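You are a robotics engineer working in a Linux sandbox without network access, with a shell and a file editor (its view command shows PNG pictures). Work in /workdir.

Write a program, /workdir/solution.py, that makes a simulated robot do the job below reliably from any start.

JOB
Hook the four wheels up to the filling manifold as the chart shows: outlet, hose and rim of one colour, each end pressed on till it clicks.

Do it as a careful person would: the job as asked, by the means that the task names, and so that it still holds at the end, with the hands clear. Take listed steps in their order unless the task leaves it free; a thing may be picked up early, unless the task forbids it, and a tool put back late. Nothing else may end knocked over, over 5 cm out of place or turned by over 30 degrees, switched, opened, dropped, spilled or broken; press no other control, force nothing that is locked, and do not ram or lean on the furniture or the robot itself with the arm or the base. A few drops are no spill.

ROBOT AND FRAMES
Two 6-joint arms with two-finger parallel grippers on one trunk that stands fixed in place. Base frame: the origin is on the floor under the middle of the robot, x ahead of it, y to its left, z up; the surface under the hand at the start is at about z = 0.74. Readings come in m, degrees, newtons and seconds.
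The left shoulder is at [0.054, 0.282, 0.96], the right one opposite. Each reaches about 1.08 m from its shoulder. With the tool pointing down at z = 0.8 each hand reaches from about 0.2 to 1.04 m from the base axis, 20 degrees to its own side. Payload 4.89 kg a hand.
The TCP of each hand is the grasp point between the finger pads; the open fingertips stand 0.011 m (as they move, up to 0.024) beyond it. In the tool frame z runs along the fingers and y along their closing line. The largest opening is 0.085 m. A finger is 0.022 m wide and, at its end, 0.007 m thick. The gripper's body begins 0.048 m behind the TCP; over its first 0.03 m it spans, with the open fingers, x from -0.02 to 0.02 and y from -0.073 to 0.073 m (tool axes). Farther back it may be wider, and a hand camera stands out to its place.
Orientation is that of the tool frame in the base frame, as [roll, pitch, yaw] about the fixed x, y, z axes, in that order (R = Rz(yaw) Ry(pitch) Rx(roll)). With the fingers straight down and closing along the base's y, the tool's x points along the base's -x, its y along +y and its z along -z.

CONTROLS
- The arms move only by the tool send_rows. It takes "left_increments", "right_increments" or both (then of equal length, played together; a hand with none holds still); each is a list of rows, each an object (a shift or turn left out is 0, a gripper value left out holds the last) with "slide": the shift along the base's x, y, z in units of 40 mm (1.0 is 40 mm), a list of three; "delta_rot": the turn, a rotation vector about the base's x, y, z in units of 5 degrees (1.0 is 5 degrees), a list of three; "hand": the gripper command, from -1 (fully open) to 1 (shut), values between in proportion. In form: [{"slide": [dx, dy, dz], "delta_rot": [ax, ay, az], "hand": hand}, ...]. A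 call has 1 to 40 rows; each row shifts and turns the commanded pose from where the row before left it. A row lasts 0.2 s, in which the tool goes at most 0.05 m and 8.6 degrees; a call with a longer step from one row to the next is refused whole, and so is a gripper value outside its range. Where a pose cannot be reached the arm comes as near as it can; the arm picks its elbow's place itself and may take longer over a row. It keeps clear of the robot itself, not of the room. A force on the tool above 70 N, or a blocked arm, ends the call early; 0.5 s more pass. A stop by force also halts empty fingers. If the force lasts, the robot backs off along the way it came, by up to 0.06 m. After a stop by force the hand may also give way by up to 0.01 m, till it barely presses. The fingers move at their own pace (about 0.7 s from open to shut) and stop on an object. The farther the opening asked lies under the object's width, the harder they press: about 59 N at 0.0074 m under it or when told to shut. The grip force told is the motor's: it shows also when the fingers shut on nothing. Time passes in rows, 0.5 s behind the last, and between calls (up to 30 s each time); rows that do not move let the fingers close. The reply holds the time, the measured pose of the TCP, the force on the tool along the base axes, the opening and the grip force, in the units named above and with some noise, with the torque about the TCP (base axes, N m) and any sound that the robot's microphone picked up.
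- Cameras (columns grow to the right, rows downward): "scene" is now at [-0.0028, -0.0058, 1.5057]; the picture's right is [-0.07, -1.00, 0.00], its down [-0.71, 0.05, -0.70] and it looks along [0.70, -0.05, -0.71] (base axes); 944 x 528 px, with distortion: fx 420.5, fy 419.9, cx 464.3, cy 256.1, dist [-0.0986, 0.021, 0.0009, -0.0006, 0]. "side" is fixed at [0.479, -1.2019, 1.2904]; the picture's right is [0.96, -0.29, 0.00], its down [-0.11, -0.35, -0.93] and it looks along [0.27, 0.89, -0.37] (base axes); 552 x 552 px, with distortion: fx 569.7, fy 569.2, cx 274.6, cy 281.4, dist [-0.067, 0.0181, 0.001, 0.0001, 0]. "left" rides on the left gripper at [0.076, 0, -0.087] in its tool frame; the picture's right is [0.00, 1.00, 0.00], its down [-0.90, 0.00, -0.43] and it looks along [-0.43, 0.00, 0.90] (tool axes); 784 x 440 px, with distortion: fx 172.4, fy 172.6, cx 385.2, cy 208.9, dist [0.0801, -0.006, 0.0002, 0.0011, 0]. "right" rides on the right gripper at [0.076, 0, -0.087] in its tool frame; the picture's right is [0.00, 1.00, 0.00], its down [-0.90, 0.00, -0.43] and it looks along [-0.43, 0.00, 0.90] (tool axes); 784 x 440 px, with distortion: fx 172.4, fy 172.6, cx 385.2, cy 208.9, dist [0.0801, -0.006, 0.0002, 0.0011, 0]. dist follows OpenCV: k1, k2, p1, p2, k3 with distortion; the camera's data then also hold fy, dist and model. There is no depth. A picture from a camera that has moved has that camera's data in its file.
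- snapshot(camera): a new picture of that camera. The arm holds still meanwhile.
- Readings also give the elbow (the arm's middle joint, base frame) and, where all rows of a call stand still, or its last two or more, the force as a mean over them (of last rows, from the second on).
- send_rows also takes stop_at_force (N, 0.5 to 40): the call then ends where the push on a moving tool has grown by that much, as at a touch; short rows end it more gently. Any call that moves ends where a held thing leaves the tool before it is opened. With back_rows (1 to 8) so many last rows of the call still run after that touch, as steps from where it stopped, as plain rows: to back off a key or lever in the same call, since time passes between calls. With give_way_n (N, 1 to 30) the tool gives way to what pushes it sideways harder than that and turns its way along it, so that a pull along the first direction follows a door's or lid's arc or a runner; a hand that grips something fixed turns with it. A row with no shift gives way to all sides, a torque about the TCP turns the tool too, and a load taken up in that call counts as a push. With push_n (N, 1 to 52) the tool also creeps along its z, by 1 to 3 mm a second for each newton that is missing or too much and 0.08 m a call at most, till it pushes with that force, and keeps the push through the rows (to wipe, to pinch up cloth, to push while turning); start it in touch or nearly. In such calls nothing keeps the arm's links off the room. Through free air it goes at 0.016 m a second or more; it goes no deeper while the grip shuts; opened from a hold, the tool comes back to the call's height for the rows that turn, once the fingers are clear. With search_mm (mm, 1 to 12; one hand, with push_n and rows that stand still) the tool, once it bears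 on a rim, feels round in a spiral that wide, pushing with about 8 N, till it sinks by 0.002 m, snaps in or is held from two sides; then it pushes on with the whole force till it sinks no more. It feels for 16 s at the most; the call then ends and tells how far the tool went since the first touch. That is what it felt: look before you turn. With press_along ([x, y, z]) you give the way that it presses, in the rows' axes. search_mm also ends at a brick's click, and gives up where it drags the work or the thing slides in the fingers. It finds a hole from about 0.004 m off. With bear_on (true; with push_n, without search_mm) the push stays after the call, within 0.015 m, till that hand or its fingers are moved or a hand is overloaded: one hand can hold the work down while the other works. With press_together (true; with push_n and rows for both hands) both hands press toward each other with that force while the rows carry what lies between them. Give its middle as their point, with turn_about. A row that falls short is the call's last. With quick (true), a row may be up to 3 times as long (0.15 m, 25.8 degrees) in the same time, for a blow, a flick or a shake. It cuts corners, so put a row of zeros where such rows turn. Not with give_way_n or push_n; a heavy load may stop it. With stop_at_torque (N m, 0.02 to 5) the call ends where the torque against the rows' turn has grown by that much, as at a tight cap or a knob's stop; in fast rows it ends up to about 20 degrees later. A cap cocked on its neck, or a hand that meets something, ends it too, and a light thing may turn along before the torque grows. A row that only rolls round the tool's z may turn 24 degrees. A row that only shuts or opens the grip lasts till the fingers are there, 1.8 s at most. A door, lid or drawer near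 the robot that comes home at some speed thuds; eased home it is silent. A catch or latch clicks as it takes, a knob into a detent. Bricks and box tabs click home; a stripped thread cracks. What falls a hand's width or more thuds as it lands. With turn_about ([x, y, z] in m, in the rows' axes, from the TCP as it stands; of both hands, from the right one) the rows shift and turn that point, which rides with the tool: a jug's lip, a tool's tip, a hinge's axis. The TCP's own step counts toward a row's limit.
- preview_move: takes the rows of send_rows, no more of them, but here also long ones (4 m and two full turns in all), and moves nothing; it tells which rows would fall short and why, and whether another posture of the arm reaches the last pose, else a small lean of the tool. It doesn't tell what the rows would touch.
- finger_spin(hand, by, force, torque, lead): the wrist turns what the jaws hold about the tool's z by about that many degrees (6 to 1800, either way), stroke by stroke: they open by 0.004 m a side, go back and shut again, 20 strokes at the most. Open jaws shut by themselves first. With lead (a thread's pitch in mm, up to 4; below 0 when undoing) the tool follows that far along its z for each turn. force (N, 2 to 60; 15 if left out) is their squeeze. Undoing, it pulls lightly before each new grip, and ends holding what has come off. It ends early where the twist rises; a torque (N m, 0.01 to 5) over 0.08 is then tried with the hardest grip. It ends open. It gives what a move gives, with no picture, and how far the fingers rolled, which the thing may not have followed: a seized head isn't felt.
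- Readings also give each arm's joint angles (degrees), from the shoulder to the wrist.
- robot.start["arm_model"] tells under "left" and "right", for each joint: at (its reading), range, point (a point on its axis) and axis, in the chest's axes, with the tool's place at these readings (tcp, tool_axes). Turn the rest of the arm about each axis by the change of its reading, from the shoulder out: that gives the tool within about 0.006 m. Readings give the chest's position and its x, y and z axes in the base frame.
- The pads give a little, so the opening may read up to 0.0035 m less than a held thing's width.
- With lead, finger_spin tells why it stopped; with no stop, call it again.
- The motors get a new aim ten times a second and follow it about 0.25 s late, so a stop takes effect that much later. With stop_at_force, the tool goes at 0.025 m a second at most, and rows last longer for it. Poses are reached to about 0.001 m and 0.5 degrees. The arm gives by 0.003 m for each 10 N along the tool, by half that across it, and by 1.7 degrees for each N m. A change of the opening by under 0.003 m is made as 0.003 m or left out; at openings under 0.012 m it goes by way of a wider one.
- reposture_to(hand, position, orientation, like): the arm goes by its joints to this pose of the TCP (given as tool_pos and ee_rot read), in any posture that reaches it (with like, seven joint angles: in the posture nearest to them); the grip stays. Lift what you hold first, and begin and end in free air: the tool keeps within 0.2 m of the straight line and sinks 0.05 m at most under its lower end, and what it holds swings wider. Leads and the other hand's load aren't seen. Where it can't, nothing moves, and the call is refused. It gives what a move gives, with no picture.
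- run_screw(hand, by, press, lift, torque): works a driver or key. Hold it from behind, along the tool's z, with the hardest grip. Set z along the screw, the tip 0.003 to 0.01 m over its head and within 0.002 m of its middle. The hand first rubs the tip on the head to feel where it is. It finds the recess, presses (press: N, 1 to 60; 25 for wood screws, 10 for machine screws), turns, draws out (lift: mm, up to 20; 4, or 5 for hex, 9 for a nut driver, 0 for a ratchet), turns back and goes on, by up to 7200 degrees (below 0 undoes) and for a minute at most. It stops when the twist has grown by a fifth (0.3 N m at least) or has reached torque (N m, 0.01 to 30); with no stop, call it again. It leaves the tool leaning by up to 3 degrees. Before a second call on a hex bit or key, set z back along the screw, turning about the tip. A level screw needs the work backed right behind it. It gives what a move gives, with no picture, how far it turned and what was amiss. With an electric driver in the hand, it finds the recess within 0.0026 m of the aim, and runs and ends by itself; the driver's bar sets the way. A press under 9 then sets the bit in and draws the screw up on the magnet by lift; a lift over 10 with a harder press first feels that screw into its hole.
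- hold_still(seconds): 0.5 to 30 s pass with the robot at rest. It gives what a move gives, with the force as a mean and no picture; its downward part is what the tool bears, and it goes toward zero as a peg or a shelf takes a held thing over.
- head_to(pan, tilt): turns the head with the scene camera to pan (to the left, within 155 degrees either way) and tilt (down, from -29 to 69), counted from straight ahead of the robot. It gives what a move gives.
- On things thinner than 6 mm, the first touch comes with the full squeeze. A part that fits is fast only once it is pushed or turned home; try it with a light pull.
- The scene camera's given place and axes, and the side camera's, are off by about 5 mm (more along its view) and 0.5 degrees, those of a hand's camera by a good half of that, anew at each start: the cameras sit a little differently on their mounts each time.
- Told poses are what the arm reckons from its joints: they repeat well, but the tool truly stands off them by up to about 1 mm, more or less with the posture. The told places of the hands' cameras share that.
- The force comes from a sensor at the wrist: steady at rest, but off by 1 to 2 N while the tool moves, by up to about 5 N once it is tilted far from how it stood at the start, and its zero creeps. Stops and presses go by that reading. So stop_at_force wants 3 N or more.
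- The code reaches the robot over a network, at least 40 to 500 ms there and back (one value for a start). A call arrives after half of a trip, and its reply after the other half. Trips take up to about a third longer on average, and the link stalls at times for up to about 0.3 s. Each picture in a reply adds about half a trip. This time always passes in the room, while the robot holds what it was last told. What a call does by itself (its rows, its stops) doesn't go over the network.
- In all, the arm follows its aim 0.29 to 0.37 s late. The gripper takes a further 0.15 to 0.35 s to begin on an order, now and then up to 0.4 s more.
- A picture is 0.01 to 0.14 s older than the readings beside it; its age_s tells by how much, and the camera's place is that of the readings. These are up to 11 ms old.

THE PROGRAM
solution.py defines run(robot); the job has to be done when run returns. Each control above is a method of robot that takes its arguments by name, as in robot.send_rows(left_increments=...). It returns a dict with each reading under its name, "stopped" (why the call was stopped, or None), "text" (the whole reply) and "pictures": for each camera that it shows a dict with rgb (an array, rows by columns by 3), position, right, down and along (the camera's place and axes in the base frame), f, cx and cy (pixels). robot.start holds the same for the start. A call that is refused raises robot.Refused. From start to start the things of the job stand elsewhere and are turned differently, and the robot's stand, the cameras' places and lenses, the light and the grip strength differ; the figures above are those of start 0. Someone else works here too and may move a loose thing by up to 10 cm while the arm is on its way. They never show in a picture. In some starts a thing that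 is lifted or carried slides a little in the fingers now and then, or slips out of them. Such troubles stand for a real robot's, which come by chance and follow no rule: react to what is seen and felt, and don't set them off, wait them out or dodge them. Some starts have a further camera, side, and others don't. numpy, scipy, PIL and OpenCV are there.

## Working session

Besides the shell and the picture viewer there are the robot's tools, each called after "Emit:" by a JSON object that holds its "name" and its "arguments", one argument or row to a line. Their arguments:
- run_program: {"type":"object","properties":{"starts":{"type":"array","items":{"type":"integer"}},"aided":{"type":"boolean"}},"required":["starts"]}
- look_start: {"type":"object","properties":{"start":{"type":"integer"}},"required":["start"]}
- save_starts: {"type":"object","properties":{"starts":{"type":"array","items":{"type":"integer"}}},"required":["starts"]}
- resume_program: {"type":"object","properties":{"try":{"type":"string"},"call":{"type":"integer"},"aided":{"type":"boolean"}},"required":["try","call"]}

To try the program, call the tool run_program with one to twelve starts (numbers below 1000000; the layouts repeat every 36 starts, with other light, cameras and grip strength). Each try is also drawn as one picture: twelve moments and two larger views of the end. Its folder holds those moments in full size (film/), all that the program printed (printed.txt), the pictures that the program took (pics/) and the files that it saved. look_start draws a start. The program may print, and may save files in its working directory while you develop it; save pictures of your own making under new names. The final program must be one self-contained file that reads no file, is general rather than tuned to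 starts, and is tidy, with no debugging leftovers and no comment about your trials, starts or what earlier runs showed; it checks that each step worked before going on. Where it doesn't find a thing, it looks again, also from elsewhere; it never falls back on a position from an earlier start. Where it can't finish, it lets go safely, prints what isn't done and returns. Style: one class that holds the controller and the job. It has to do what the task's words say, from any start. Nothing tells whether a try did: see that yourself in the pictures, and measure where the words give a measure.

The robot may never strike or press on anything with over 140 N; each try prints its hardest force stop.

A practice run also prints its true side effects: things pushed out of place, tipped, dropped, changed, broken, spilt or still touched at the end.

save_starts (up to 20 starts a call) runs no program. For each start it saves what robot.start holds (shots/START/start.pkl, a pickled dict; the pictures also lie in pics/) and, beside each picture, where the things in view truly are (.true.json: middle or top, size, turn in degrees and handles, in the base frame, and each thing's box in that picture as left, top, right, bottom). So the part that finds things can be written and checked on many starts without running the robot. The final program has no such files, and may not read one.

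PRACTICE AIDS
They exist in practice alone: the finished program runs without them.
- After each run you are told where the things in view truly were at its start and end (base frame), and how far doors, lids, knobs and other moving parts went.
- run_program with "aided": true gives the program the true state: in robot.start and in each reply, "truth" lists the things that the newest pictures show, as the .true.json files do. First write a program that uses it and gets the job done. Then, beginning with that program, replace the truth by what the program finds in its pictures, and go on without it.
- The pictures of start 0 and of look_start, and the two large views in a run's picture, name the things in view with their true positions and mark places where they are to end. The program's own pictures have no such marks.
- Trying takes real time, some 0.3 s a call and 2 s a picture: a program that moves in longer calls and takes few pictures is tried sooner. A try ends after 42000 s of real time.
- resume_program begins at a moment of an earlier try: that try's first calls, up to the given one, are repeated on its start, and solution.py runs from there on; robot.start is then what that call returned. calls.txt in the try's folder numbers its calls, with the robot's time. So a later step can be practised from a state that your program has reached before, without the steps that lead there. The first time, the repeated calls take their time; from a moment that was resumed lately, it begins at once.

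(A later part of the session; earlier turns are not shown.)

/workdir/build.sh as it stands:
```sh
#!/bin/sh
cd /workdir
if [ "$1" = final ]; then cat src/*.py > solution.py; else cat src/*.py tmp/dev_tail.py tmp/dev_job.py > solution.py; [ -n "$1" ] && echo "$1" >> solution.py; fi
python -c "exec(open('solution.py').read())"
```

```bash
cd /workdir && cat src/f_job.py tmp/dev_tail.py tmp/dev_job.py
```

```text
# ---------------------------------------------------------------- the job

class WheelHookUp:
    """Drives the robot through the job: look over the table, put one hose end on, look again."""

    STATIONS = [((0.68, 0.16), 18), ((0.82, 0.22), -5), ((0.74, 0.45), 5)]
    FURTHER_STATIONS = [((0.82, 0.4), -10), ((0.75, 0.13), 0), ((0.6, 0.32), 25)]
    PARKING = ((0.52, 0.66), 0)
    MOST_STEPS = 30

    def __init__(self, robot):
        self.robot = robot
        self.reading = robot.start
        self.mounts = {}
        self.told_places = {}
        for hand in SIDE:
            picture = robot.start["pictures"][hand]
            self.told_places[hand] = (picture["position"] - self.pose(hand)[0]) @ tool_rotation(picture)
        self.scene = Record(manifold=None, wheels={}, sockets={}, on=set(), hoses={}, ends={})
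        self.setbacks = Counter()
        self.random = np.random.default_rng(0)

    # ---- moving and feeling

    def pose(self, hand):
        return (np.array(self.reading[hand + "_tool_pos"]),
                Rotation.from_euler("xyz", self.reading[hand + "_ee_rot"], degrees=True).as_matrix())

    def width(self, hand):
        return self.reading[hand + "_gripper_width"]

    def force(self, hand):
        return np.array(self.reading.get(hand + "_mean force", self.reading[hand + "_force"]))

    def send(self, rows, **options):
        """Plays rows, given by hand, and tells whether they ran to their end."""
        count = max(map(len, rows.values()))
        for first in range(0, count, 40):
            part = {hand + "_increments": (own + [{}] * (count - len(own)))[first:first + 40] for hand, own in rows.items()}
            self.reading = self.robot.send_rows(**part, **options)
            if self.reading["stopped"]:
                return False
        return True

    def rows_to(self, hand, poses, step=ROW_SHIFT, opening=None):
        path = [self.pose(hand)]
        for pose in poses:
            path += between(hand, path[-1], pose, step)
        rows = rows_through(path) + [{}]
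        if opening is not None:
            rows[0]["hand"] = grip_value(opening)
        return rows

    def go(self, hand, *poses, step=ROW_SHIFT, opening=None, **options):
        return self.send({hand: self.rows_to(hand, poses, step, opening)}, **options)

    def shift(self, hand, offset):
        """Moves the hand's aim by a small offset, whatever it presses on."""
        count = 1 + int(np.linalg.norm(offset) / 0.005)
        return self.send({hand: [{"slide": (offset / count / 0.04).tolist()}] * count + [{}] * 3})

    def grip(self, hand, opening):
        self.send({hand: [{"hand": grip_value(opening)}]})

    def holds(self, plan):
        return abs(self.width(plan.hand) - (HOSE_WIDTH - 0.001 if plan.fit.kind == "hose" else GRIP_WIDTH + 0.001)) < 0.0028

    def travel_height(self):
        """A height for the hands that is clear of the arches of the hoses."""
        finished = [colour for colour in PAINT if all((colour, kind) in self.scene.on for kind in FITTING)]
        return TABLE + 0.28 + 0.08 * any(hose_length(self.scene, colour) == OUTER_HOSE for colour in finished)

    def aloft(self, hand, pose):
        return within_reach(hand, (at_height(pose[0], max(self.travel_height(), pose[0][2])), pose[1]))

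    def go_both(self, place, lean):
        """Takes the open hands to a place and its mirror image at travelling height."""
        poses = {hand: self.aloft(hand, (np.array([place[0], place[1] * side, 0]), leaning(0, lean))) for hand, side in SIDE.items()}
        self.send({hand: self.rows_to(hand, [pose], opening=OPEN) for hand, pose in poses.items()})

    def withdraw(self, hand):
        """Lifts the empty hand out of the work, slipping aside if a hose has caught on it, and takes it to its own side."""
        for azimuth in (180, 90 * SIDE[hand], -90 * SIDE[hand]):
            if self.go(hand, self.aloft(hand, self.pose(hand)), stop_at_force=5):
                break
            self.go(hand, moved(self.pose(hand), 0.03 * DOWN + 0.07 * level(azimuth)), stop_at_force=5)
        self.go(hand, self.aloft(hand, (np.array([0.68, 0.22 * SIDE[hand], 0]), leaning(0, 15))))

    # ---- looking

    def picture(self, hand):
        return self.robot.snapshot(camera=hand)["pictures"][hand]

    def look(self, hand):
        return make_view(self.picture(hand), self.mounts[hand], self.told_places[hand], self.width(hand))

    def look_round(self, stations):
        """The views of both hands from some stations, which shift a little once something has gone amiss."""
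        pictures = {hand: [] for hand in SIDE}
        for place, lean in stations:
            aside = self.random.uniform((-0.05, -0.01), (0.01, 0.05)) if self.setbacks else 0
            self.go_both(np.array(place) + aside, lean)
            for hand in SIDE:
                pictures[hand].append(self.picture(hand))
        self.mounts = self.mounts or {hand: camera_mount(pictures[hand]) for hand in SIDE}
        return [make_view(picture, self.mounts[hand], self.told_places[hand], OPEN) for hand in SIDE for picture in pictures[hand]]

    def survey(self):
        """Looks over the table, from further places if anything is missing, and tells whether the sockets were found."""
        views = self.look_round(self.STATIONS)
        found = self.find_sockets(views)
        if not (found and self.find_hoses(views, sure=False)):
            views += self.look_round(self.FURTHER_STATIONS)
            found = self.find_sockets(views)
            if found:
                self.find_hoses(views, sure=True)
        self.go_both(*self.PARKING)
        return found

    def find_sockets(self, views):
        scene = self.scene
        for colour in PAINT:
            wheel = find_wheel(views, colour)
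            if wheel is None:
                return False
            if (colour, "chuck") not in scene.on or np.linalg.norm(wheel - scene.wheels[colour]) > 0.012:
                valve = find_valve(views, colour, wheel)
                if valve is None:
                    return False
                scene.wheels[colour], scene.sockets[colour, "chuck"] = wheel, valve
        scene.manifold = scene.manifold or find_manifold(views, scene.wheels)
        if scene.manifold:
            scene.sockets.update({(colour, "plug"): top for colour, top in scene.manifold.outlets.items()})
        return scene.manifold is not None

    def find_hoses(self, views, sure):
        """Traces the hoses and tells whether every end shows, loose or on. When sure, ends that came off are struck."""
        scene, complete = self.scene, True
        scene.ends = {}
        for colour in sorted(PAINT, key=lambda colour: colour == "yellow"):
            points, thickness = trace_hose(views, scene, colour)
            scene.hoses[colour] = thinned(points)
            loose = find_fittings(views, scene, colour, points, thickness)
            for kind in FITTING:
                if (colour, kind) in scene.on and standing(views, scene, colour, kind) < (0.7 if kind in loose else 0.3):
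                    complete = False
                    if sure:
                        scene.on.remove((colour, kind))
                if (colour, kind) not in scene.on:
                    if kind in loose:
                        scene.ends[colour, kind] = loose[kind]
                    else:
                        complete = False
        return complete

    def look_closely(self, plan):
        """The hose end as it shows from two places just over the planned grasp; None if it is no longer there."""
        hand, views = plan.hand, []
        for pose in look_poses(self.scene, hand, plan.fit, plan.grasp):
            if not views:
                self.go(hand, self.aloft(hand, pose))
            if not self.go(hand, pose, step=0.02):
                return None
            views.append(self.look(hand))
        return refit(views, self.scene, plan.fit) if views else None

    # ---- handling a hose

    def take(self, plan):
        """Grips a hose end or a piece of hose and gives its pose in the tool, or None with the hand open again."""
        hand, fit, grasp = plan.hand, plan.fit, plan.grasp
        before = moved(grasp.pose, -APPROACH * grasp.inward)
        self.go(hand, within_reach(hand, moved(before, max(self.pose(hand)[0][2] - before[0][2], 0) * UP)), opening=grasp.opening)
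        if self.go(hand, before, step=0.015) and self.go(hand, moved(grasp.pose, -0.022 * grasp.inward), stop_at_force=6):
            near = fit if fit.kind == "hose" else refit([self.look(hand)], self.scene, fit)
            if near and np.linalg.norm(near.middle - fit.middle) < 0.006:
                offset = near.middle - fit.middle
                aim = moved(grasp.pose, (offset - grasp.inward * (offset @ grasp.inward)) * (1, 1, 0))
                self.go(hand, aim, step=0.004, stop_at_force=7)
                if np.linalg.norm(self.pose(hand)[0] - aim[0]) < 0.003:
                    self.grip(hand, 0.002 * (fit.kind == "hose"))
                    if self.holds(plan):
                        held = in_tool(self.pose(hand), near)
                        held.middle[1], held.axis = 0, unit(held.axis * (1, 0, 1))
                        return held
                    self.grip(hand, grasp.opening)
        self.go(hand, before, step=0.015)
        return None

    def carry(self, plan, way_out=()):
        """Lifts what is held and brings it near its place, minding the pull of a hose that lies or is on."""
        hand = plan.hand
        tied = {} if anchor_of(self.scene, plan.fit.colour) is None else {"stop_at_force": 9}
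        return (self.go(hand, *way_out, *plan.lift, stop_at_force=7) and self.holds(plan)
                and self.go(hand, *plan.carry, step=0.018, **tied) and self.holds(plan))

    def set_down(self, hand, pose):
        """Lowers what is held to a pose, or until it touches, and lets go of it."""
        self.go(hand, pose, stop_at_force=4)
        self.grip(hand, LET_GO)
        self.go(hand, moved(self.pose(hand), 0.04 * UP), step=0.01)

    def retrace(self, plan):
        """Takes what is held back along the way it came and lets go of it there."""
        way = [moved(plan.grasp.pose, -0.02 * plan.grasp.inward + 0.01 * UP)] + plan.lift + plan.carry
        passed = np.argmin([np.linalg.norm(pose[0] - self.pose(plan.hand)[0]) for pose in way])
        self.go(plan.hand, *way[:max(passed, 1)][::-1], stop_at_force=9)
        self.set_down(plan.hand, moved(plan.grasp.pose, 0.003 * UP))

    def give_back(self, plan, held):
        """Lays a hose whose end did not go on out on the table again, or only opens the hand if the end is lost."""
        hand, scene, pose = plan.hand, self.scene, self.pose(plan.hand)
        if not self.holds(plan):
            self.grip(hand, LET_GO)
            return
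        piece = Record(colour=plan.fit.colour, kind=plan.fit.kind, middle=placed(pose, held.middle), beyond=0.012)
        grasp = Record(pose=pose, held=held, slant=plan.grasp.slant, cost=0)
        back = cheapest(scene, laying_plans(scene, hand, piece, grasp, layings_of(scene, piece, plan.landing)))
        if back and self.carry(back):
            self.set_down(hand, back.goal)
        else:
            self.retrace(plan)

    def line_up(self, plan, held):
        """Looks at the held end and its socket from just over it. Gives the end's pose in the tool, or None."""
        hand, scene, colour, kind = plan.hand, self.scene, plan.fit.colour, plan.fit.kind
        azimuth, views = plan.seating.azimuth, []
        for aside in ((0.025, -0.025) if kind == "chuck" else (0,)):
            place = at_height(scene.sockets[colour, kind] + aside * level(azimuth + 90), CARRY - 0.01)
            if not (self.go(hand, holding(held, place, azimuth), step=0.012) and self.holds(plan)):
                return None
            views.append(self.look(hand))
        if kind == "chuck" and not self.sight_valve(views, colour, level(azimuth)):
            return None
        return held_pose(views[-1], scene, plan.fit, held)

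    def sight_valve(self, views, colour, ahead):
        """Corrects a valve's place by close views, which tell little of its distance. False if its wheel has moved."""
        wheel = find_wheel(views, colour)
        valve = None if wheel is None else find_valve(views, colour, wheel)
        if valve is None:
            return False
        offset = valve - self.scene.sockets[colour, "chuck"]
        self.scene.sockets[colour, "chuck"] = valve - ahead * np.clip(offset @ ahead, -0.005, 0.005)
        if np.linalg.norm(offset) > 0.015:
            self.scene.wheels[colour] = wheel
            return False
        return True

    def press_on(self, plan, held):
        """Sets the held end into its socket, feeling for it if need be, and presses ever harder until it snaps."""
        hand, colour, kind = plan.hand, plan.fit.colour, plan.fit.kind
        seated = holding(held, seated_middle(self.scene, colour, kind), plan.seating.azimuth)
        entry = self.scene.sockets[colour, kind][2] + FITTING[kind].tip - FITTING[kind].seated

        def above():
            return self.pose(hand)[0][2] - seated[0][2]

        if not (self.go(hand, moved(seated, (entry + 0.03) * UP), step=0.012)
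                and self.go(hand, moved(seated, (entry + 0.004) * UP), stop_at_force=5)):
            return False
        self.send({hand: [{}] * 3})
        free = self.force(hand)
        self.go(hand, moved(seated, 0.002 * UP), step=0.002, stop_at_force=8)
        if above() > ENTERED:
            self.send({hand: [{}] * 5}, push_n=10, search_mm=6, press_along=DOWN.tolist())
        for _ in range(25):
            load = self.force(hand) - free
            if "snap" in self.reading["text"] or load[2] > (15 if above() > ENTERED + 0.001 else 55) or above() < -0.006:
                break
            self.shift(hand, 0.003 * DOWN + 0.0002 * load * (1, 1, 0))
        snapped = "snap" in self.reading["text"]
        for _ in range(6):
            load = self.force(hand) - free
            if np.linalg.norm(load) < 3:
                break
            self.shift(hand, load * (0.0002, 0.0002, 0.0005))
        if not snapped:
            self.go(hand, moved(self.pose(hand), (entry + 0.03 - above()) * UP), stop_at_force=12)
        return snapped

    def leave(self, plan):
        """Lets go of a seated end and backs out from under its hose."""
        hand, back = plan.hand, -level(plan.seating.azimuth)
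        self.grip(hand, LET_GO)
        pose = self.pose(hand)
        self.go(hand, moved(pose, 0.04 * back + 0.015 * UP), moved(pose, 0.07 * back + 0.08 * UP), stop_at_force=8)

    # ---- the job

    def luck(self, task):
        """A source of random extra costs, so that a task that went amiss is tried in another way."""
        return lambda: self.random.uniform(0, min(self.setbacks[task], 3))

    def next_plan(self):
        """What to do next: hoses are finished one by one, the inner ones first; one that lies badly is laid anew."""
        scene, ranks = self.scene, {}
        unfinished = [colour for colour in PAINT if any((colour, kind) not in scene.on for kind in FITTING)]
        inner = [colour for colour in unfinished if hose_length(scene, colour) == INNER_HOSE]
        for colour in unfinished:
            rank = -30 if anchor_of(scene, colour) is not None else 0 if colour in inner else 12
            ranks.update({end: rank for end in scene.ends if end[0] == colour})
            ranks[colour, "hose"] = -15 if rank > 0 and inner and astray(scene, colour) else rank + 4.5
        best = Record(rank=np.inf, plan=None)
        for rank, task in sorted((rank + self.setbacks[task] * (2 + self.setbacks[task]), task) for task, rank in ranks.items()):
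            if rank < best.rank:
                plan = (press_plan(scene, scene.ends[task], SIDE, self.luck(task)) if task in scene.ends
                        else shift_plan(scene, task[0], self.luck(task)))
                if plan and rank + plan.cost < best.rank:
                    best = Record(rank=rank + plan.cost, plan=plan)
        return best.plan

    def lay_anew(self, plan):
        if self.take(plan):
            if self.carry(plan, [moved(plan.grasp.pose, -0.03 * plan.grasp.inward + 0.01 * UP)]):
                self.set_down(plan.hand, plan.goal)
            elif self.holds(plan):
                self.retrace(plan)

    def put_on(self, plan):
        """Takes a hose end and presses it on. Tells whether it snapped home."""
        end = plan.fit.colour, plan.fit.kind
        fit = self.look_closely(plan)
        plan = fit and press_plan(self.scene, fit, [plan.hand], self.luck(end))
        held = plan and self.take(plan)
        if not held:
            return False
        if not self.carry(plan, [moved(plan.grasp.pose, -0.03 * plan.grasp.inward + 0.01 * UP)]):
            if self.holds(plan):
                self.retrace(plan)
            return False
        for _ in range(2):
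            seen = self.line_up(plan, held)
            if not seen:
                break
            held = seen
            if self.press_on(plan, held):
                self.scene.on.add(end)
                self.leave(plan)
                return True
        self.give_back(plan, held)
        return False

    def work(self):
        for _ in range(self.MOST_STEPS):
            plan = self.survey() and self.next_plan()
            if len(self.scene.on) == len(PAINT) * len(FITTING):
                return
            if not plan:
                self.setbacks["survey"] += 1
                continue
            if plan.fit.kind == "hose":
                self.lay_anew(plan)
            if plan.fit.kind == "hose" or not self.put_on(plan):
                self.setbacks[plan.fit.colour, plan.fit.kind] += 1
            if self.width(plan.hand) < LET_GO - 0.01:
                self.grip(plan.hand, LET_GO)
            self.withdraw(plan.hand)
        self.go_both(*self.PARKING)
        missing = [" ".join(end) for end in product(PAINT, FITTING) if end not in self.scene.on]
        print("Not done: these hose ends are not on: " + ", ".join(missing))


def run(robot):
    WheelHookUp(robot).work()


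import pickle as _pk, time as _tm
class _Proxy:
    def __init__(s, robot):
        s._r = robot; s.start = robot.start; s.Refused = robot.Refused
        s.truth = {}; s._f = open('calls.pkl', 'wb'); s._n = 0; s._save('start', {}, robot.start)
    def _save(s, name, kw, r):
        q = dict(r)
        if q.get('pictures'): q['pictures'] = {k: {a: b for a, b in p.items() if a != 'rgb'} for k, p in q['pictures'].items()}
        _pk.dump((name, kw, q), s._f); s._f.flush()
    def __getattr__(s, name):
        def call(**kw):
            s._n += 1
            try:
                r = getattr(s._r, name)(**kw)
            except s.Refused as e:
                LOG('   #%d REFUSED' % s._n, name, e); s._save(name, kw, {'refused': str(e)}); raise
            s._save(name, kw, r)
            if 'truth' in r and name == 'snapshot': s.truth.update({t['name']: t for t in r['truth']})
            if name == 'snapshot': LOG('   #%d snap' % s._n, kw['camera'])
            else:
                known = ('time_s', 'left_', 'right_', 'chest', 'head', 'left joints', 'right joints', 'stopped')
                extra = [l[:110] for l in r['text'].split('\n') if l and not l.startswith(known)]
                for h in ('left', 'right'):
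                    if h + '_increments' in kw:
                        LOG('   #%d' % s._n, h[0], 't%.0f' % r['time_s'], len(kw[h + '_increments']), {k: v for k, v in kw.items() if 'incr' not in k} or '', r[h + '_tool_pos'], 'F', r[h + '_force'], 'w', r[h + '_gripper_width'], (r['stopped'] or '')[:60], extra or '')
            return r
        return call
_logf = None
def LOG(*a):
    if _logf: print(*a, file=_logf, flush=True)
_run = run
def run(robot):
    global _logf
    np.set_printoptions(precision=4, suppress=True, linewidth=200)
    _logf = open('log.txt', 'w'); t0 = _tm.time()
    try:
        _run(_Proxy(robot))
    finally:
        LOG('real', _tm.time() - t0, 'cpu', _tm.process_time())


def _brief(p):
    if not p: return None
    s='%s %s %s cost %.1f | grasp c%.1f slant %d open %.3f az %.0f at %s'%(p.hand,p.fit.colour,p.fit.kind,p.cost,p.grasp.cost,p.grasp.slant,getattr(p.grasp,'opening',0),facing(p.grasp.pose),p.fit.middle.round(2))
    if p.seating: return s+' | seat az %.0f c%.1f | hang %s land %s'%(p.seating.azimuth,p.seating.cost,len(p.lift)>1,p.landing[:2].round(2))
    return s+' beyond %.2f | hang %s to %s az %.0f'%(p.fit.beyond,len(p.lift)>1,p.goal[0].round(2),facing(p.goal))
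def _fit(f): return f and '%s %s m%.2f'%(f.middle.round(4),f.axis.round(2),getattr(f,'misfit',0))
def _truth(job,colour,kind):
    t=getattr(job.robot,'truth',{}).get(colour+(' hose plug' if kind=='plug' else ' valve chuck'))
    return t and (t['centre'],t['tilt'])
def _centre(f,kind): return f.middle+f.axis*(FITTING[kind].tip+FITTING[kind].tail)/2
def _wrap(name,after):
    f=getattr(WheelHookUp,name)
    def g(self,*a,**k):
        if name not in('next_plan','find_hoses'): LOG(' >',name)
        r=f(self,*a,**k); after(self,r,*a); return r
    setattr(WheelHookUp,name,g)
def _wrapf(name,after):
    f=globals()[name]
    def g(*a,**k):
        t=_tm.process_time(); r=f(*a,**k); after(r,_tm.process_time()-t,*a); return r
    globals()[name]=g
def _side(job):
    if FILM: job.robot.snapshot(camera='side' if 'side' in job.robot.start['pictures'] else 'scene')
def _surveyed(job,r):
    LOG('SURVEY',r,'on',' '.join(c[0]+k[0] for c,k in sorted(job.scene.on)),dict(job.setbacks))
    for (c,k),f in job.scene.ends.items(): LOG('    end',c,k,_fit(f),'centre',_centre(f,k).round(3),_truth(job,c,k))
    job._n=getattr(job,'_n',0)+1; _pk.dump(job.scene,open('scene%02d.pkl'%job._n,'wb')); _side(job)
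def _lined(job,r,plan,held):
    LOG('LINED',_fit(held),'->',_fit(r),'socket',job.scene.sockets[plan.fit.colour,plan.fit.kind])
    if r:
        p,R=job.pose(plan.hand); LOG('    centre',(p+R@_centre(r,plan.fit.kind)).round(4),_truth(job,plan.fit.colour,plan.fit.kind))
    _side(job)
FILM=False
_wrap('survey',_surveyed)
_wrapf('press_plan',lambda r,t,s,f,*a:LOG('    plan %.1fs'%t,f.colour,f.kind,_brief(r)))
_wrapf('shift_plan',lambda r,t,s,c,*a:LOG('    plan %.1fs'%t,c,'shift',_brief(r)))
_wrapf('standing',lambda r,t,v,s,c,k:r<0.9 and LOG('    standing',c,k,round(r,2)))
_wrap('find_hoses',lambda j,r,*a:r or LOG('INCOMPLETE',len(a[0]),[c+' '+k for c in PAINT for k in FITTING if (c,k) not in j.scene.on and (c,k) not in j.scene.ends]))
_wrap('next_plan',lambda j,r:LOG('STEP',j._n if hasattr(j,'_n') else 0,_brief(r)))
_wrap('look_closely',lambda j,r,p:LOG('CLOSE',_fit(r),r and _centre(r,r.kind).round(4),_truth(j,p.fit.colour,p.fit.kind)))
_wrap('take',lambda j,r,p:(LOG('TAKE',_fit(r),j.width(p.hand)),_side(j)))
_wrap('carry',lambda j,r,*a:(LOG('CARRY',r),_side(j)))
_wrap('line_up',_lined)
_wrap('press_on',lambda j,r,*a:(LOG('PRESS',r),_side(j)))
_wrap('leave',lambda j,r,*a:_side(j))
_wrap('withdraw',lambda j,r,*a:None)
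_wrap('retrace',lambda j,r,*a:LOG('RETRACED'))
_wrap('give_back',lambda j,r,*a:LOG('GAVE BACK'))
_wrap('lay_anew',lambda j,r,*a:LOG('LAID'))
_wrap('put_on',lambda j,r,*a:LOG('DONE' if r else 'FAILED'))
```

```bash
cd /workdir && ./build.sh "WheelHookUp.MOST_STEPS=14" && cp -r src tmp/src_v2a && tail -3 solution.py
```

```text
_wrap('lay_anew',lambda j,r,*a:LOG('LAID'))
_wrap('put_on',lambda j,r,*a:LOG('DONE' if r else 'FAILED'))
WheelHookUp.MOST_STEPS=14
```

Emit:
{"name": "run_program", "arguments": {
  "starts": [0,1,2,17],
  "aided": true
}}

```text
start 0: the program ran to its end; ended at 1255 s after 494 calls; force stops 0; side effects: none; picture: runs/012_start0/film.png
truly, at the start (base frame, m): red filling hose middle [0.659, 0.156, 0.744]; red hose plug middle [0.655, 0.405, 0.749], turned -172.0 degrees; red valve chuck middle [0.666, -0.086, 0.749], turned -175.0 degrees; green filling hose middle [0.706, -0.086, 0.744]; green hose plug middle [0.699, 0.163, 0.749], turned -171.0 degrees; green valve chuck middle [0.713, -0.328, 0.749], turned -174.0 degrees; yellow filling hose middle [0.75, 0.227, 0.745]; yellow hose plug middle [0.757, 0.406, 0.749], turned -175.0 degrees; yellow valve chuck middle [0.74, 0.056, 0.749], turned -179.0 degrees; blue filling hose middle [0.726, -0.255, 0.745]; blue hose plug middle [0.722, -0.076, 0.749], turned -171.0 degrees; blue valve chuck middle [0.726, -0.427, 0.749], turned -174.0 degrees; green-rimmed wheel middle [0.867, -0.271, 0.779], turned -93.0 degrees; red-rimmed wheel middle [0.855, 0.265, 0.779], turned -90.0 degrees
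truly, at the end (base frame, m): red filling hose middle [0.695, 0.093, 0.838]; red hose plug middle [0.8, 0.076, 0.822], turned -119.0 degrees; red valve chuck middle [0.645, -0.046, 0.749], turned -176.0 degrees; green filling hose middle [0.711, -0.084, 0.744]; green hose plug middle [0.7, 0.165, 0.749], turned -174.0 degrees; green valve chuck middle [0.713, -0.325, 0.749], turned 178.0 degrees; yellow filling hose middle [0.855, 0.035, 0.916]; yellow hose plug middle [0.8, 0.025, 0.822], turned -111.0 degrees; yellow valve chuck middle [0.912, 0.078, 0.83], turned 177.0 degrees; blue filling hose middle [0.693, 0.038, 0.831]; blue hose plug middle [0.799, -0.025, 0.823], turned 154.0 degrees; blue valve chuck middle [0.627, 0.149, 0.751], turned 167.0 degrees
Not done: these hose ends are not on: red chuck, green plug, green chuck, blue chuck

start 1: the program ran to its end; ended at 1039 s after 409 calls; force stops 0; side effects: none; picture: runs/012_start1/film.png
truly, at the start (base frame, m): red filling hose middle [0.643, 0.05, 0.744]; red hose plug middle [0.641, 0.299, 0.749], turned -173.0 degrees; red valve chuck middle [0.648, -0.191, 0.749], turned -176.0 degrees; green filling hose middle [0.669, -0.211, 0.744]; green hose plug middle [0.687, 0.037, 0.749], turned -177.0 degrees; green valve chuck middle [0.652, -0.452, 0.749], turned 180.0 degrees; yellow filling hose middle [0.722, 0.146, 0.745]; yellow hose plug middle [0.697, 0.323, 0.749], turned -165.0 degrees; yellow valve chuck middle [0.742, -0.025, 0.749], turned -169.0 degrees; blue filling hose middle [0.73, -0.311, 0.745]; blue hose plug middle [0.723, -0.132, 0.749], turned -169.0 degrees; blue valve chuck middle [0.732, -0.482, 0.749], turned -173.0 degrees; green-rimmed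 wheel middle [0.855, -0.365, 0.779], turned -90.0 degrees; red-rimmed wheel middle [0.855, 0.165, 0.779], turned -90.0 degrees
truly, at the end (base frame, m): red filling hose middle [0.643, 0.05, 0.744]; red hose plug middle [0.641, 0.299, 0.749], turned -173.0 degrees; red valve chuck middle [0.648, -0.191, 0.749], turned -176.0 degrees; green filling hose middle [0.811, -0.267, 0.951]; green hose plug middle [0.8, -0.175, 0.822], turned -55.0 degrees; green valve chuck middle [0.82, -0.365, 0.83], turned -70.0 degrees; yellow filling hose middle [0.867, -0.084, 0.906]; yellow hose plug middle [0.8, -0.075, 0.822], turned -67.0 degrees; yellow valve chuck middle [0.901, -0.025, 0.831], turned 137.0 degrees; blue filling hose middle [0.859, -0.163, 0.919]; blue hose plug middle [0.8, -0.125, 0.822], turned -82.0 degrees; blue valve chuck middle [0.916, -0.198, 0.83], turned -58.0 degrees
Not done: these hose ends are not on: red plug, red chuck

start 2: the program ran to its end; ended at 1268 s after 479 calls; force stops 0; side effects: none; picture: runs/012_start2/film.png
truly, at the start (base frame, m): red filling hose middle [0.655, 0.009, 0.745]; red hose plug middle [0.632, 0.254, 0.749], turned -166.0 degrees; red valve chuck middle [0.636, -0.216, 0.75], turned -106.0 degrees; green filling hose middle [0.665, -0.071, 0.748]; green hose plug middle [0.624, 0.169, 0.749], turned -66.0 degrees; green valve chuck middle [0.681, -0.31, 0.749], turned -159.0 degrees; yellow filling hose middle [0.705, 0.205, 0.745]; yellow hose plug middle [0.687, 0.383, 0.749], turned -167.0 degrees; yellow valve chuck middle [0.719, 0.034, 0.749], turned -171.0 degrees; blue filling hose middle [0.739, -0.243, 0.745]; blue hose plug middle [0.731, -0.064, 0.749], turned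 -169.0 degrees; blue valve chuck middle [0.743, -0.414, 0.749], turned -173.0 degrees; green-rimmed wheel middle [0.855, -0.315, 0.779], turned -90.0 degrees; red-rimmed wheel middle [0.832, 0.215, 0.779], turned -90.0 degrees
truly, at the end (base frame, m): red filling hose middle [0.784, 0.118, 0.95]; red hose plug middle [0.8, 0.025, 0.822], turned 81.0 degrees; red valve chuck middle [0.798, 0.215, 0.83], turned 35.0 degrees; green filling hose middle [0.825, -0.172, 0.93]; green hose plug middle [0.799, -0.125, 0.822], turned 52.0 degrees; green valve chuck middle [0.814, -0.315, 0.831], turned -81.0 degrees; yellow filling hose middle [0.84, 0.014, 0.919]; yellow hose plug middle [0.8, -0.025, 0.822], turned 111.0 degrees; yellow valve chuck middle [0.894, 0.045, 0.83], turned 67.0 degrees; blue filling hose middle [0.835, -0.094, 0.92]; blue hose plug middle [0.8, -0.075, 0.822], turned 101.0 degrees; blue valve chuck middle [0.87, -0.14, 0.831], turned -126.0 degrees

start 17: the program ran to its end; ended at 1331 s after 535 calls; force stops 0; side effects: none; picture: runs/012_start17/film.png
truly, at the start (base frame, m): red filling hose middle [0.663, 0.175, 0.744]; red hose plug middle [0.69, 0.423, 0.749], turned -179.0 degrees; red valve chuck middle [0.64, -0.065, 0.749], turned 178.0 degrees; green filling hose middle [0.686, 0.028, 0.744]; green hose plug middle [0.699, 0.277, 0.749], turned -176.0 degrees; green valve chuck middle [0.674, -0.213, 0.749], turned -179.0 degrees; yellow filling hose middle [0.745, 0.311, 0.745]; yellow hose plug middle [0.756, 0.489, 0.749], turned -177.0 degrees; yellow valve chuck middle [0.73, 0.14, 0.749], turned 180.0 degrees; blue filling hose middle [0.726, -0.111, 0.745]; blue hose plug middle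 [0.719, 0.068, 0.749], turned -169.0 degrees; blue valve chuck middle [0.729, -0.282, 0.749], turned -173.0 degrees; green-rimmed wheel middle [0.855, -0.215, 0.779], turned -90.0 degrees; blue-rimmed wheel middle [0.931, -0.034, 0.779], turned -90.0 degrees
truly, at the end (base frame, m): red filling hose middle [0.658, 0.176, 0.744]; red hose plug middle [0.689, 0.423, 0.749], turned 168.0 degrees; red valve chuck middle [0.64, -0.065, 0.749], turned 174.0 degrees; green filling hose middle [0.751, -0.054, 0.832]; green hose plug middle [0.62, 0.12, 0.749], turned -126.0 degrees; green valve chuck middle [0.817, -0.215, 0.83], turned -71.0 degrees; yellow filling hose middle [0.838, 0.109, 0.914]; yellow hose plug middle [0.8, 0.075, 0.822], turned -110.0 degrees; yellow valve chuck middle [0.912, 0.153, 0.83], turned 56.0 degrees; blue filling hose middle [0.837, -0.043, 0.826]; blue hose plug middle [0.799, 0.028, 0.829], turned -113.0 degrees; blue valve chuck middle [0.794, -0.151, 0.75], turned -50.0 degrees
Not done: these hose ends are not on: red plug, red chuck, green plug, blue plug, blue chuck
```

```bash
cd /workdir && grep -v '^   #' runs/012_start0/log.txt | grep -v '^    end\|^ >\|^    plan' | cut -c1-220
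```

```text
SURVEY True on  {}
STEP 1 left blue plug cost 5.0 | grasp c4.1 slant 65 open 0.036 az -90 at [ 0.72 -0.08  0.75] | seat az -110 c0.0 | hang False land [ 0.72 -0.24]
CLOSE None None ([0.722, -0.076, 0.749], 90)
FAILED
SURVEY True on  {('blue', 'plug'): 1}
STEP 2 left yellow plug cost 4.0 | grasp c0.6 slant 55 open 0.036 az -93 at [0.76 0.4  0.75] | seat az -110 c0.0 | hang True land [ 0.67 -0.16]
CLOSE [0.7568 0.4007 0.749 ] [ 0.05  1.   -0.  ] m0.10 [0.7571 0.4072 0.749 ] ([0.757, 0.406, 0.749], 90)
TAKE [-0.0045  0.      0.0185] [ 0.82 -0.    0.58] m0.00 0.0181
CARRY True
LINED [-0.0045  0.      0.0185] [ 0.82 -0.    0.58] m0.00 -> [-0.0045  0.      0.0183] [ 0.81 -0.    0.59] m0.35 socket [0.7994 0.0253 0.808 ]
    centre [0.8002 0.0259 0.8889] ([0.8, 0.026, 0.888], 1)
PRESS True
DONE
SURVEY True on yp {('blue', 'plug'): 1}
STEP 3 left yellow chuck cost 0.6 | grasp c0.0 slant 45 open 0.036 az 53 at [ 0.68 -0.18  0.76] | seat az -90 c0.0 | hang False land [0.8  0.03]
CLOSE None None ([0.678, -0.185, 0.761], 40)
FAILED
SURVEY True on yp {('blue', 'plug'): 1, ('yellow', 'chuck'): 1}
STEP 4 left yellow chuck cost 1.2 | grasp c0.1 slant 45 open 0.036 az 34 at [ 0.68 -0.18  0.76] | seat az -80 c0.0 | hang False land [0.8  0.03]
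CLOSE [ 0.6784 -0.1839  0.7636] [-0.37 -0.51 -0.78] m0.11 [ 0.678  -0.1844  0.7628] ([0.678, -0.185, 0.761], 40)
TAKE [-0.004   0.      0.0169] [ 0.7  -0.    0.71] m0.00 0.0181
CARRY True
LINED [-0.004   0.      0.0169] [ 0.7  -0.    0.71] m0.00 -> [-0.0037  0.      0.0173] [0.71 0.   0.71] m0.28 socket [0.9217 0.082  0.818 ]
    centre [0.8942 0.0813 0.8936] ([0.894, 0.078, 0.892], 2)
PRESS True
DONE
    standing yellow chuck 0.55
SURVEY True on yc yp {('blue', 'plug'): 1, ('yellow', 'chuck'): 1}
STEP 5 right blue chuck cost 6.1 | grasp c0.1 slant 45 open 0.036 az 92 at [ 0.73 -0.43  0.75] | seat az 90 c0.0 | hang True land [ 0.7  -0.03]
CLOSE [ 0.7263 -0.426   0.749 ] [ 0.02 -1.   -0.  ] m0.17 [ 0.7263 -0.427   0.749 ] ([0.726, -0.427, 0.749], 90)
TAKE [-0.0047  0.      0.0185] [0.71 0.   0.71] m0.00 0.0181
CARRY True
LINED [-0.0047  0.      0.0185] [0.71 0.   0.71] m0.00 -> [-0.0053  0.      0.018 ] [0.71 0.   0.7 ] m0.40 socket [ 0.9162 -0.0963  0.818 ]
    centre [ 0.9412 -0.0962  0.8943] ([0.941, -0.096, 0.893], 5)
PRESS False
LINED [-0.0053  0.      0.018 ] [0.71 0.   0.7 ] m0.40 -> None socket [ 0.9613 -0.0679  0.818 ]
CARRY True
GAVE BACK
FAILED
    standing yellow chuck 0.55
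INCOMPLETE 6 ['green chuck', 'blue chuck']
    standing yellow chuck 0.53
INCOMPLETE 12 ['green chuck', 'blue chuck']
SURVEY True on yc yp {('blue', 'plug'): 1, ('yellow', 'chuck'): 1, ('blue', 'chuck'): 1}
STEP 6 right blue plug cost 5.3 | grasp c0.1 slant 45 open 0.036 az -114 at [ 0.71 -0.08  0.75] | seat az 90 c0.0 | hang True land [0.67 0.16]
CLOSE [ 0.7129 -0.0811  0.7547] [ 0.32  0.89 -0.32] m0.09 [ 0.715  -0.0753  0.7526] ([0.715, -0.075, 0.752], 73)
TAKE [-0.0036  0.      0.0158] [ 0.71 -0.    0.7 ] m0.00 0.0192
CARRY True
LINED [-0.0036  0.      0.0158] [ 0.71 -0.    0.7 ] m0.00 -> [-0.0041  0.      0.0154] [0.71 0.   0.7 ] m0.39 socket [ 0.7999 -0.0247  0.808 ]
    centre [ 0.7998 -0.0246  0.8888] ([0.799, -0.023, 0.888], 2)
PRESS True
DONE
    standing yellow plug 0.87
    standing yellow chuck 0.49
INCOMPLETE 6 ['blue chuck']
    standing yellow plug 0.9
    standing yellow chuck 0.5
INCOMPLETE 12 ['green chuck', 'blue chuck']
SURVEY True on bp yc yp {('blue', 'plug'): 1, ('yellow', 'chuck'): 1, ('blue', 'chuck'): 1}
STEP 7 left blue hose cost 6.6 | grasp c0.0 slant 90 open 0.036 az -68 at [0.74 0.05 0.88] beyond 0.22 | hang False to [0.78 0.04 0.91] az -72
TAKE [-0.0048  0.      0.0124] [ 1. -0. -0.] m0.00 0.0051
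CARRY False
RETRACED
LAID
    standing yellow chuck 0.59
INCOMPLETE 6 ['green chuck', 'blue chuck']
    standing yellow chuck 0.55
INCOMPLETE 12 ['green chuck', 'blue chuck']
SURVEY True on bp yc yp {('blue', 'plug'): 1, ('yellow', 'chuck'): 1, ('blue', 'chuck'): 1, ('blue', 'hose'): 1}
STEP 8 left blue hose cost 7.4 | grasp c0.0 slant 90 open 0.036 az -64 at [0.74 0.04 0.89] beyond 0.22 | hang False to [0.77 0.04 0.91] az -66
TAKE [-0.0044  0.      0.0118] [ 1. -0. -0.] m0.00 0.0051
CARRY False
RETRACED
LAID
    standing yellow chuck 0.44
INCOMPLETE 6 ['green chuck', 'blue chuck']
    standing yellow chuck 0.53
INCOMPLETE 12 ['green chuck', 'blue chuck']
SURVEY True on bp yc yp {('blue', 'plug'): 1, ('yellow', 'chuck'): 1, ('blue', 'chuck'): 1, ('blue', 'hose'): 2}
STEP 9 left blue hose cost 7.4 | grasp c0.2 slant 90 open 0.036 az -59 at [0.73 0.05 0.89] beyond 0.22 | hang False to [0.78 0.04 0.91] az -72
TAKE [-0.0057  0.      0.0126] [ 1. -0.  0.] m0.00 0.0051
CARRY False
RETRACED
LAID
    standing yellow plug 0.85
    standing yellow chuck 0.49
INCOMPLETE 6 ['green chuck', 'blue chuck']
    standing blue plug 0.88
    standing yellow plug 0.84
    standing yellow chuck 0.5
INCOMPLETE 12 ['green chuck', 'blue chuck']
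SURVEY True on bp yc yp {('blue', 'plug'): 1, ('yellow', 'chuck'): 1, ('blue', 'chuck'): 1, ('blue', 'hose'): 3}
STEP 10 right blue hose cost 7.3 | grasp c0.0 slant 90 open 0.036 az -64 at [0.73 0.04 0.89] beyond 0.22 | hang False to [0.78 0.04 0.91] az -72
TAKE [-0.0042  0.      0.0117] [ 1. -0. -0.] m0.00 0.0051
CARRY False
RETRACED
LAID
    standing yellow chuck 0.48
INCOMPLETE 6 ['green chuck', 'blue chuck']
    standing yellow chuck 0.5
INCOMPLETE 12 ['green chuck', 'blue chuck']
SURVEY True on bp yc yp {('blue', 'plug'): 1, ('yellow', 'chuck'): 1, ('blue', 'chuck'): 1, ('blue', 'hose'): 4}
STEP 11 left blue hose cost 7.8 | grasp c0.0 slant 90 open 0.036 az -67 at [0.73 0.04 0.89] beyond 0.22 | hang False to [0.78 0.04 0.91] az -72
TAKE [-0.0047  0.      0.0115] [ 1. -0.  0.] m0.00 0.0051
CARRY False
RETRACED
LAID
    standing yellow chuck 0.45
INCOMPLETE 6 ['green chuck', 'blue chuck']
    standing blue plug 0.86
    standing yellow plug 0.88
    standing yellow chuck 0.54
INCOMPLETE 12 ['green chuck', 'blue chuck']
SURVEY True on bp yc yp {('blue', 'plug'): 1, ('yellow', 'chuck'): 1, ('blue', 'chuck'): 1, ('blue', 'hose'): 5}
STEP 12 left blue hose cost 7.0 | grasp c0.1 slant 90 open 0.036 az -60 at [0.73 0.04 0.89] beyond 0.22 | hang False to [0.78 0.04 0.91] az -72
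TAKE [-0.0048  0.      0.0113] [ 1.  0. -0.] m0.00 0.0051
CARRY False
RETRACED
LAID
    standing yellow plug 0.81
    standing yellow chuck 0.62
INCOMPLETE 6 ['green chuck', 'blue chuck']
    standing blue plug 0.9
    standing yellow plug 0.84
    standing yellow chuck 0.57
INCOMPLETE 12 ['blue chuck']
SURVEY True on bp yc yp {('blue', 'plug'): 1, ('yellow', 'chuck'): 1, ('blue', 'chuck'): 1, ('blue', 'hose'): 6}
STEP 13 left red chuck cost 4.6 | grasp c0.6 slant 45 open 0.036 az 92 at [ 0.67 -0.09  0.75] | seat az -110 c0.0 | hang True land [ 0.66 -0.08]
CLOSE [ 0.6671 -0.0851  0.751 ] [ 0.03 -1.   -0.07] m0.10 [ 0.6671 -0.0861  0.7509] ([0.666, -0.086, 0.749], 90)
TAKE [-0.0039  0.      0.0168] [ 0.71 -0.    0.71] m0.00 0.0181
CARRY False
FAILED
    standing yellow plug 0.87
    standing yellow chuck 0.58
INCOMPLETE 6 ['blue chuck']
    standing yellow chuck 0.56
INCOMPLETE 12 ['green chuck', 'blue chuck']
SURVEY True on bp yc yp {('blue', 'plug'): 1, ('yellow', 'chuck'): 1, ('blue', 'chuck'): 1, ('blue', 'hose'): 6, ('red', 'chuck'): 1}
STEP 14 left red plug cost 7.0 | grasp c0.1 slant 45 open 0.036 az -88 at [0.66 0.4  0.75] | seat az -120 c0.0 | hang False land [0.66 0.  ]
CLOSE [0.6552 0.3977 0.749 ] [-0.04  1.   -0.  ] m0.07 [0.6549 0.4042 0.749 ] ([0.655, 0.404, 0.749], 90)
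TAKE [-0.0057  0.      0.0185] [ 0.71 -0.    0.71] m0.00 0.0181
CARRY True
LINED [-0.0057  0.      0.0185] [ 0.71 -0.    0.71] m0.00 -> [-0.006   0.      0.0182] [0.71 0.   0.7 ] m0.42 socket [0.7989 0.0753 0.808 ]
    centre [0.7996 0.0751 0.8883] ([0.799, 0.075, 0.887], 1)
PRESS True
DONE
real 1887.9542384147644 cpu 205.419433997
```

```bash
cd /workdir && awk '/^STEP 5/,/^STEP 6/' runs/012_start0/log.txt | grep -v '^    end\|^    plan' | cut -c1-200 | head -70; cat tmp/t5.py | head -30
```

```text
STEP 5 right blue chuck cost 6.1 | grasp c0.1 slant 45 open 0.036 az 92 at [ 0.73 -0.43  0.75] | seat az 90 c0.0 | hang True land [ 0.7  -0.03]
 > put_on
 > look_closely
   #121 r t338 19  [0.6882, -0.4186, 1.0192] F [0.2, -0.3, -0.8] w 0.0853  
   #122 r t341 11  [0.6869, -0.4177, 0.8367] F [1.2, -0.6, -0.2] w 0.0853  
   #123 snap right
   #124 r t343 5  [0.7661, -0.4144, 0.8356] F [0.9, -0.5, -0.6] w 0.0853  
   #125 snap right
CLOSE [ 0.7263 -0.426   0.749 ] [ 0.02 -1.   -0.  ] m0.17 [ 0.7263 -0.427   0.749 ] ([0.726, -0.427, 0.749], 90)
 > take
   #126 r t346 3  [0.7264, -0.4172, 0.8354] F [1.6, -0.3, -0.8] w 0.0359  
   #127 r t347 2  [0.7262, -0.4171, 0.8211] F [0.4, -0.4, -0.6] w 0.0359  
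   #128 r t350 2 {'stop_at_force': 6} [0.7264, -0.4172, 0.7878] F [1.0, -1.3, 0.1] w 0.0359  
   #129 snap right
   #130 r t352 7 {'stop_at_force': 7} [0.7252, -0.4158, 0.7653] F [0.9, -1.0, 0.1] w 0.0359  
   #131 r t354 1  [0.7252, -0.4158, 0.7654] F [0.6, -0.8, 0.4] w 0.0181  
TAKE [-0.0047  0.      0.0185] [0.71 0.   0.71] m0.00 0.0181
 > carry
   #132 r t376 25 {'stop_at_force': 7} [0.7137, -0.0767, 1.0911] F [-0.1, 0.4, -0.4] w 0.0181  
   #133 r t381 19  [0.8749, -0.0955, 0.9684] F [0.1, 1.9, -0.7] w 0.0181  
CARRY True
 > line_up
   #134 r t383 7  [0.8911, -0.113, 0.9051] F [0.2, 2.5, -1.1] w 0.0181  
   #135 snap right
   #136 r t385 6  [0.9412, -0.1127, 0.9042] F [-0.6, 1.6, -1.7] w 0.0181  
   #137 snap right
LINED [-0.0047  0.      0.0185] [0.71 0.   0.71] m0.00 -> [-0.0053  0.      0.018 ] [0.71 0.   0.7 ] m0.40 socket [ 0.9162 -0.0963  0.818 ]
    centre [ 0.9412 -0.0962  0.8943] ([0.941, -0.096, 0.893], 5)
 > press_on
   #138 r t387 4  [0.916, -0.1128, 0.8804] F [0.3, 2.1, -1.5] w 0.0181  
   #139 r t390 2 {'stop_at_force': 5} [0.9161, -0.1126, 0.8528] F [-0.7, 2.6, -1.1] w 0.0181  
   #140 r t391 3  [0.9161, -0.1126, 0.853] F [-1.0, 2.5, -1.3] w 0.0181  
   #141 r t393 7 {'stop_at_force': 8} [0.9164, -0.1125, 0.8481] F [-0.3, 2.0, 0.2] w 0.0181 stopped in row 7 (right hand): the force on the tool changed 
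   #142 r t410 5 {'push_n': 10, 'search_mm': 6, 'press_along': [-0.0, -0.0, -1.0]} [0.9152, -0.1068, 0.8453] F [-0.3, 6.1, 8.7] w 0.0181  ['the right tool went since the first touch: [-0.0011, 0.0059,
   #143 r t412 4  [0.9152, -0.107, 0.8452] F [-2.1, 5.9, 14.2] w 0.0181  
   #144 r t414 4  [0.9152, -0.107, 0.8451] F [-3.8, 3.7, 19.8] w 0.0181  
   #145 r t415 4  [0.9151, -0.1071, 0.8451] F [-2.0, 4.2, 22.7] w 0.0181  
   #146 r t417 4  [0.9153, -0.1072, 0.843] F [-3.2, 2.1, 25.4] w 0.0181  
   #147 r t418 4  [0.9152, -0.1073, 0.8429] F [-4.8, 2.3, 30.9] w 0.0181  
   #148 r t420 4  [0.9151, -0.1074, 0.8428] F [-2.2, 3.0, 34.0] w 0.0181  
   #149 r t422 4  [0.915, -0.1076, 0.8424] F [-3.1, 3.2, 38.9] w 0.0181  
   #150 r t423 4  [0.915, -0.1078, 0.8363] F [2.0, 2.8, 33.8] w 0.0181  
   #151 r t425 4  [0.9153, -0.1078, 0.8306] F [-1.4, 1.2, 29.4] w 0.0181  
   #152 r t427 7  [0.915, -0.1078, 0.8308] F [4.7, 3.3, 2.7] w 0.0181  
   #153 r t429 4  [0.9148, -0.1079, 0.8309] F [1.6, 0.3, -0.6] w 0.0181  
   #154 r t430 4  [0.9148, -0.108, 0.8309] F [-0.8, 2.3, -0.3] w 0.0181  
   #155 r t433 3 {'stop_at_force': 12} [0.9143, -0.1071, 0.8789] F [0.0, 1.9, -8.6] w 0.0181  
PRESS False
 > line_up
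   #156 r t435 4  [0.8914, -0.1134, 0.9041] F [0.6, 1.5, -8.1] w 0.0181  
   #157 snap right
   #158 r t437 6  [0.941, -0.1126, 0.904] F [-0.4, 2.9, -8.3] w 0.0181  
   #159 snap right
LINED [-0.0053  0.      0.018 ] [0.71 0.   0.7 ] m0.40 -> None socket [ 0.9613 -0.0679  0.818 ]
 > give_back
 > carry
   #160 r t441 10 {'stop_at_force': 7} [0.8946, -0.1194, 0.8952] F [0.4, 0.7, -7.5] w 0.0181  
   #161 r t447 26  [0.6736, -0.4112, 0.8111] F [1.4, 0.7, -0.4] w 0.0181  
CARRY True
   #162 r t450 3 {'stop_at_force': 4} [0.674, -0.4119, 0.7702] F [0.3, 0.7, 0.2] w 0.0181  
   #163 r t451 1  [0.6739, -0.4127, 0.7702] F [1.1, -0.2, 0.2] w 0.0316  
   #164 r t453 6  [0.6738, -0.4129, 0.8097] F [1.3, 0.2, -0.5] w 0.0316  
GAVE BACK
FAILED
 > withdraw
   #165 r t463 8 {'stop_at_force': 5} [0.6741, -0.4122, 1.0196] F [1.4, -0.8, -0.4] w 0.0316  
   #166 r t468 21  [0.6805, -0.2204, 1.0197] F [-0.1, 1.4, -0.2] w 0.0316  
 > survey
   #167 l t472 17  [0.6758, 0.1783, 1.0199] F [-0.2, 1.7, 0.3] w 0.0853  
   #167 r t472 17  [0.676, -0.1784, 1.0202] F [0.8, 1.5, 0.3] w 0.0848  
import sys; sys.path.insert(0,'tmp')
from dev import *
for run in sys.argv[1:]:
    C=calls(run,images=False); last={}
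    for i,(n,kw,r) in enumerate(C):
        for t in r.get('truth',[]):
            if 'wheel' in t['name'] or 'valve' in t['name'] and t['centre'][2]<0.835 and t['centre'][2]>0.82:
                k=(tuple(t['centre']),t.get('tilt'))
                if last.get(t['name'])!=k: print(i,t['name'],k,t.get('yaw',''))
                last[t['name']]=k
    print({t['name'] for n,kw,r in C for t in r.get('truth',[])})
```

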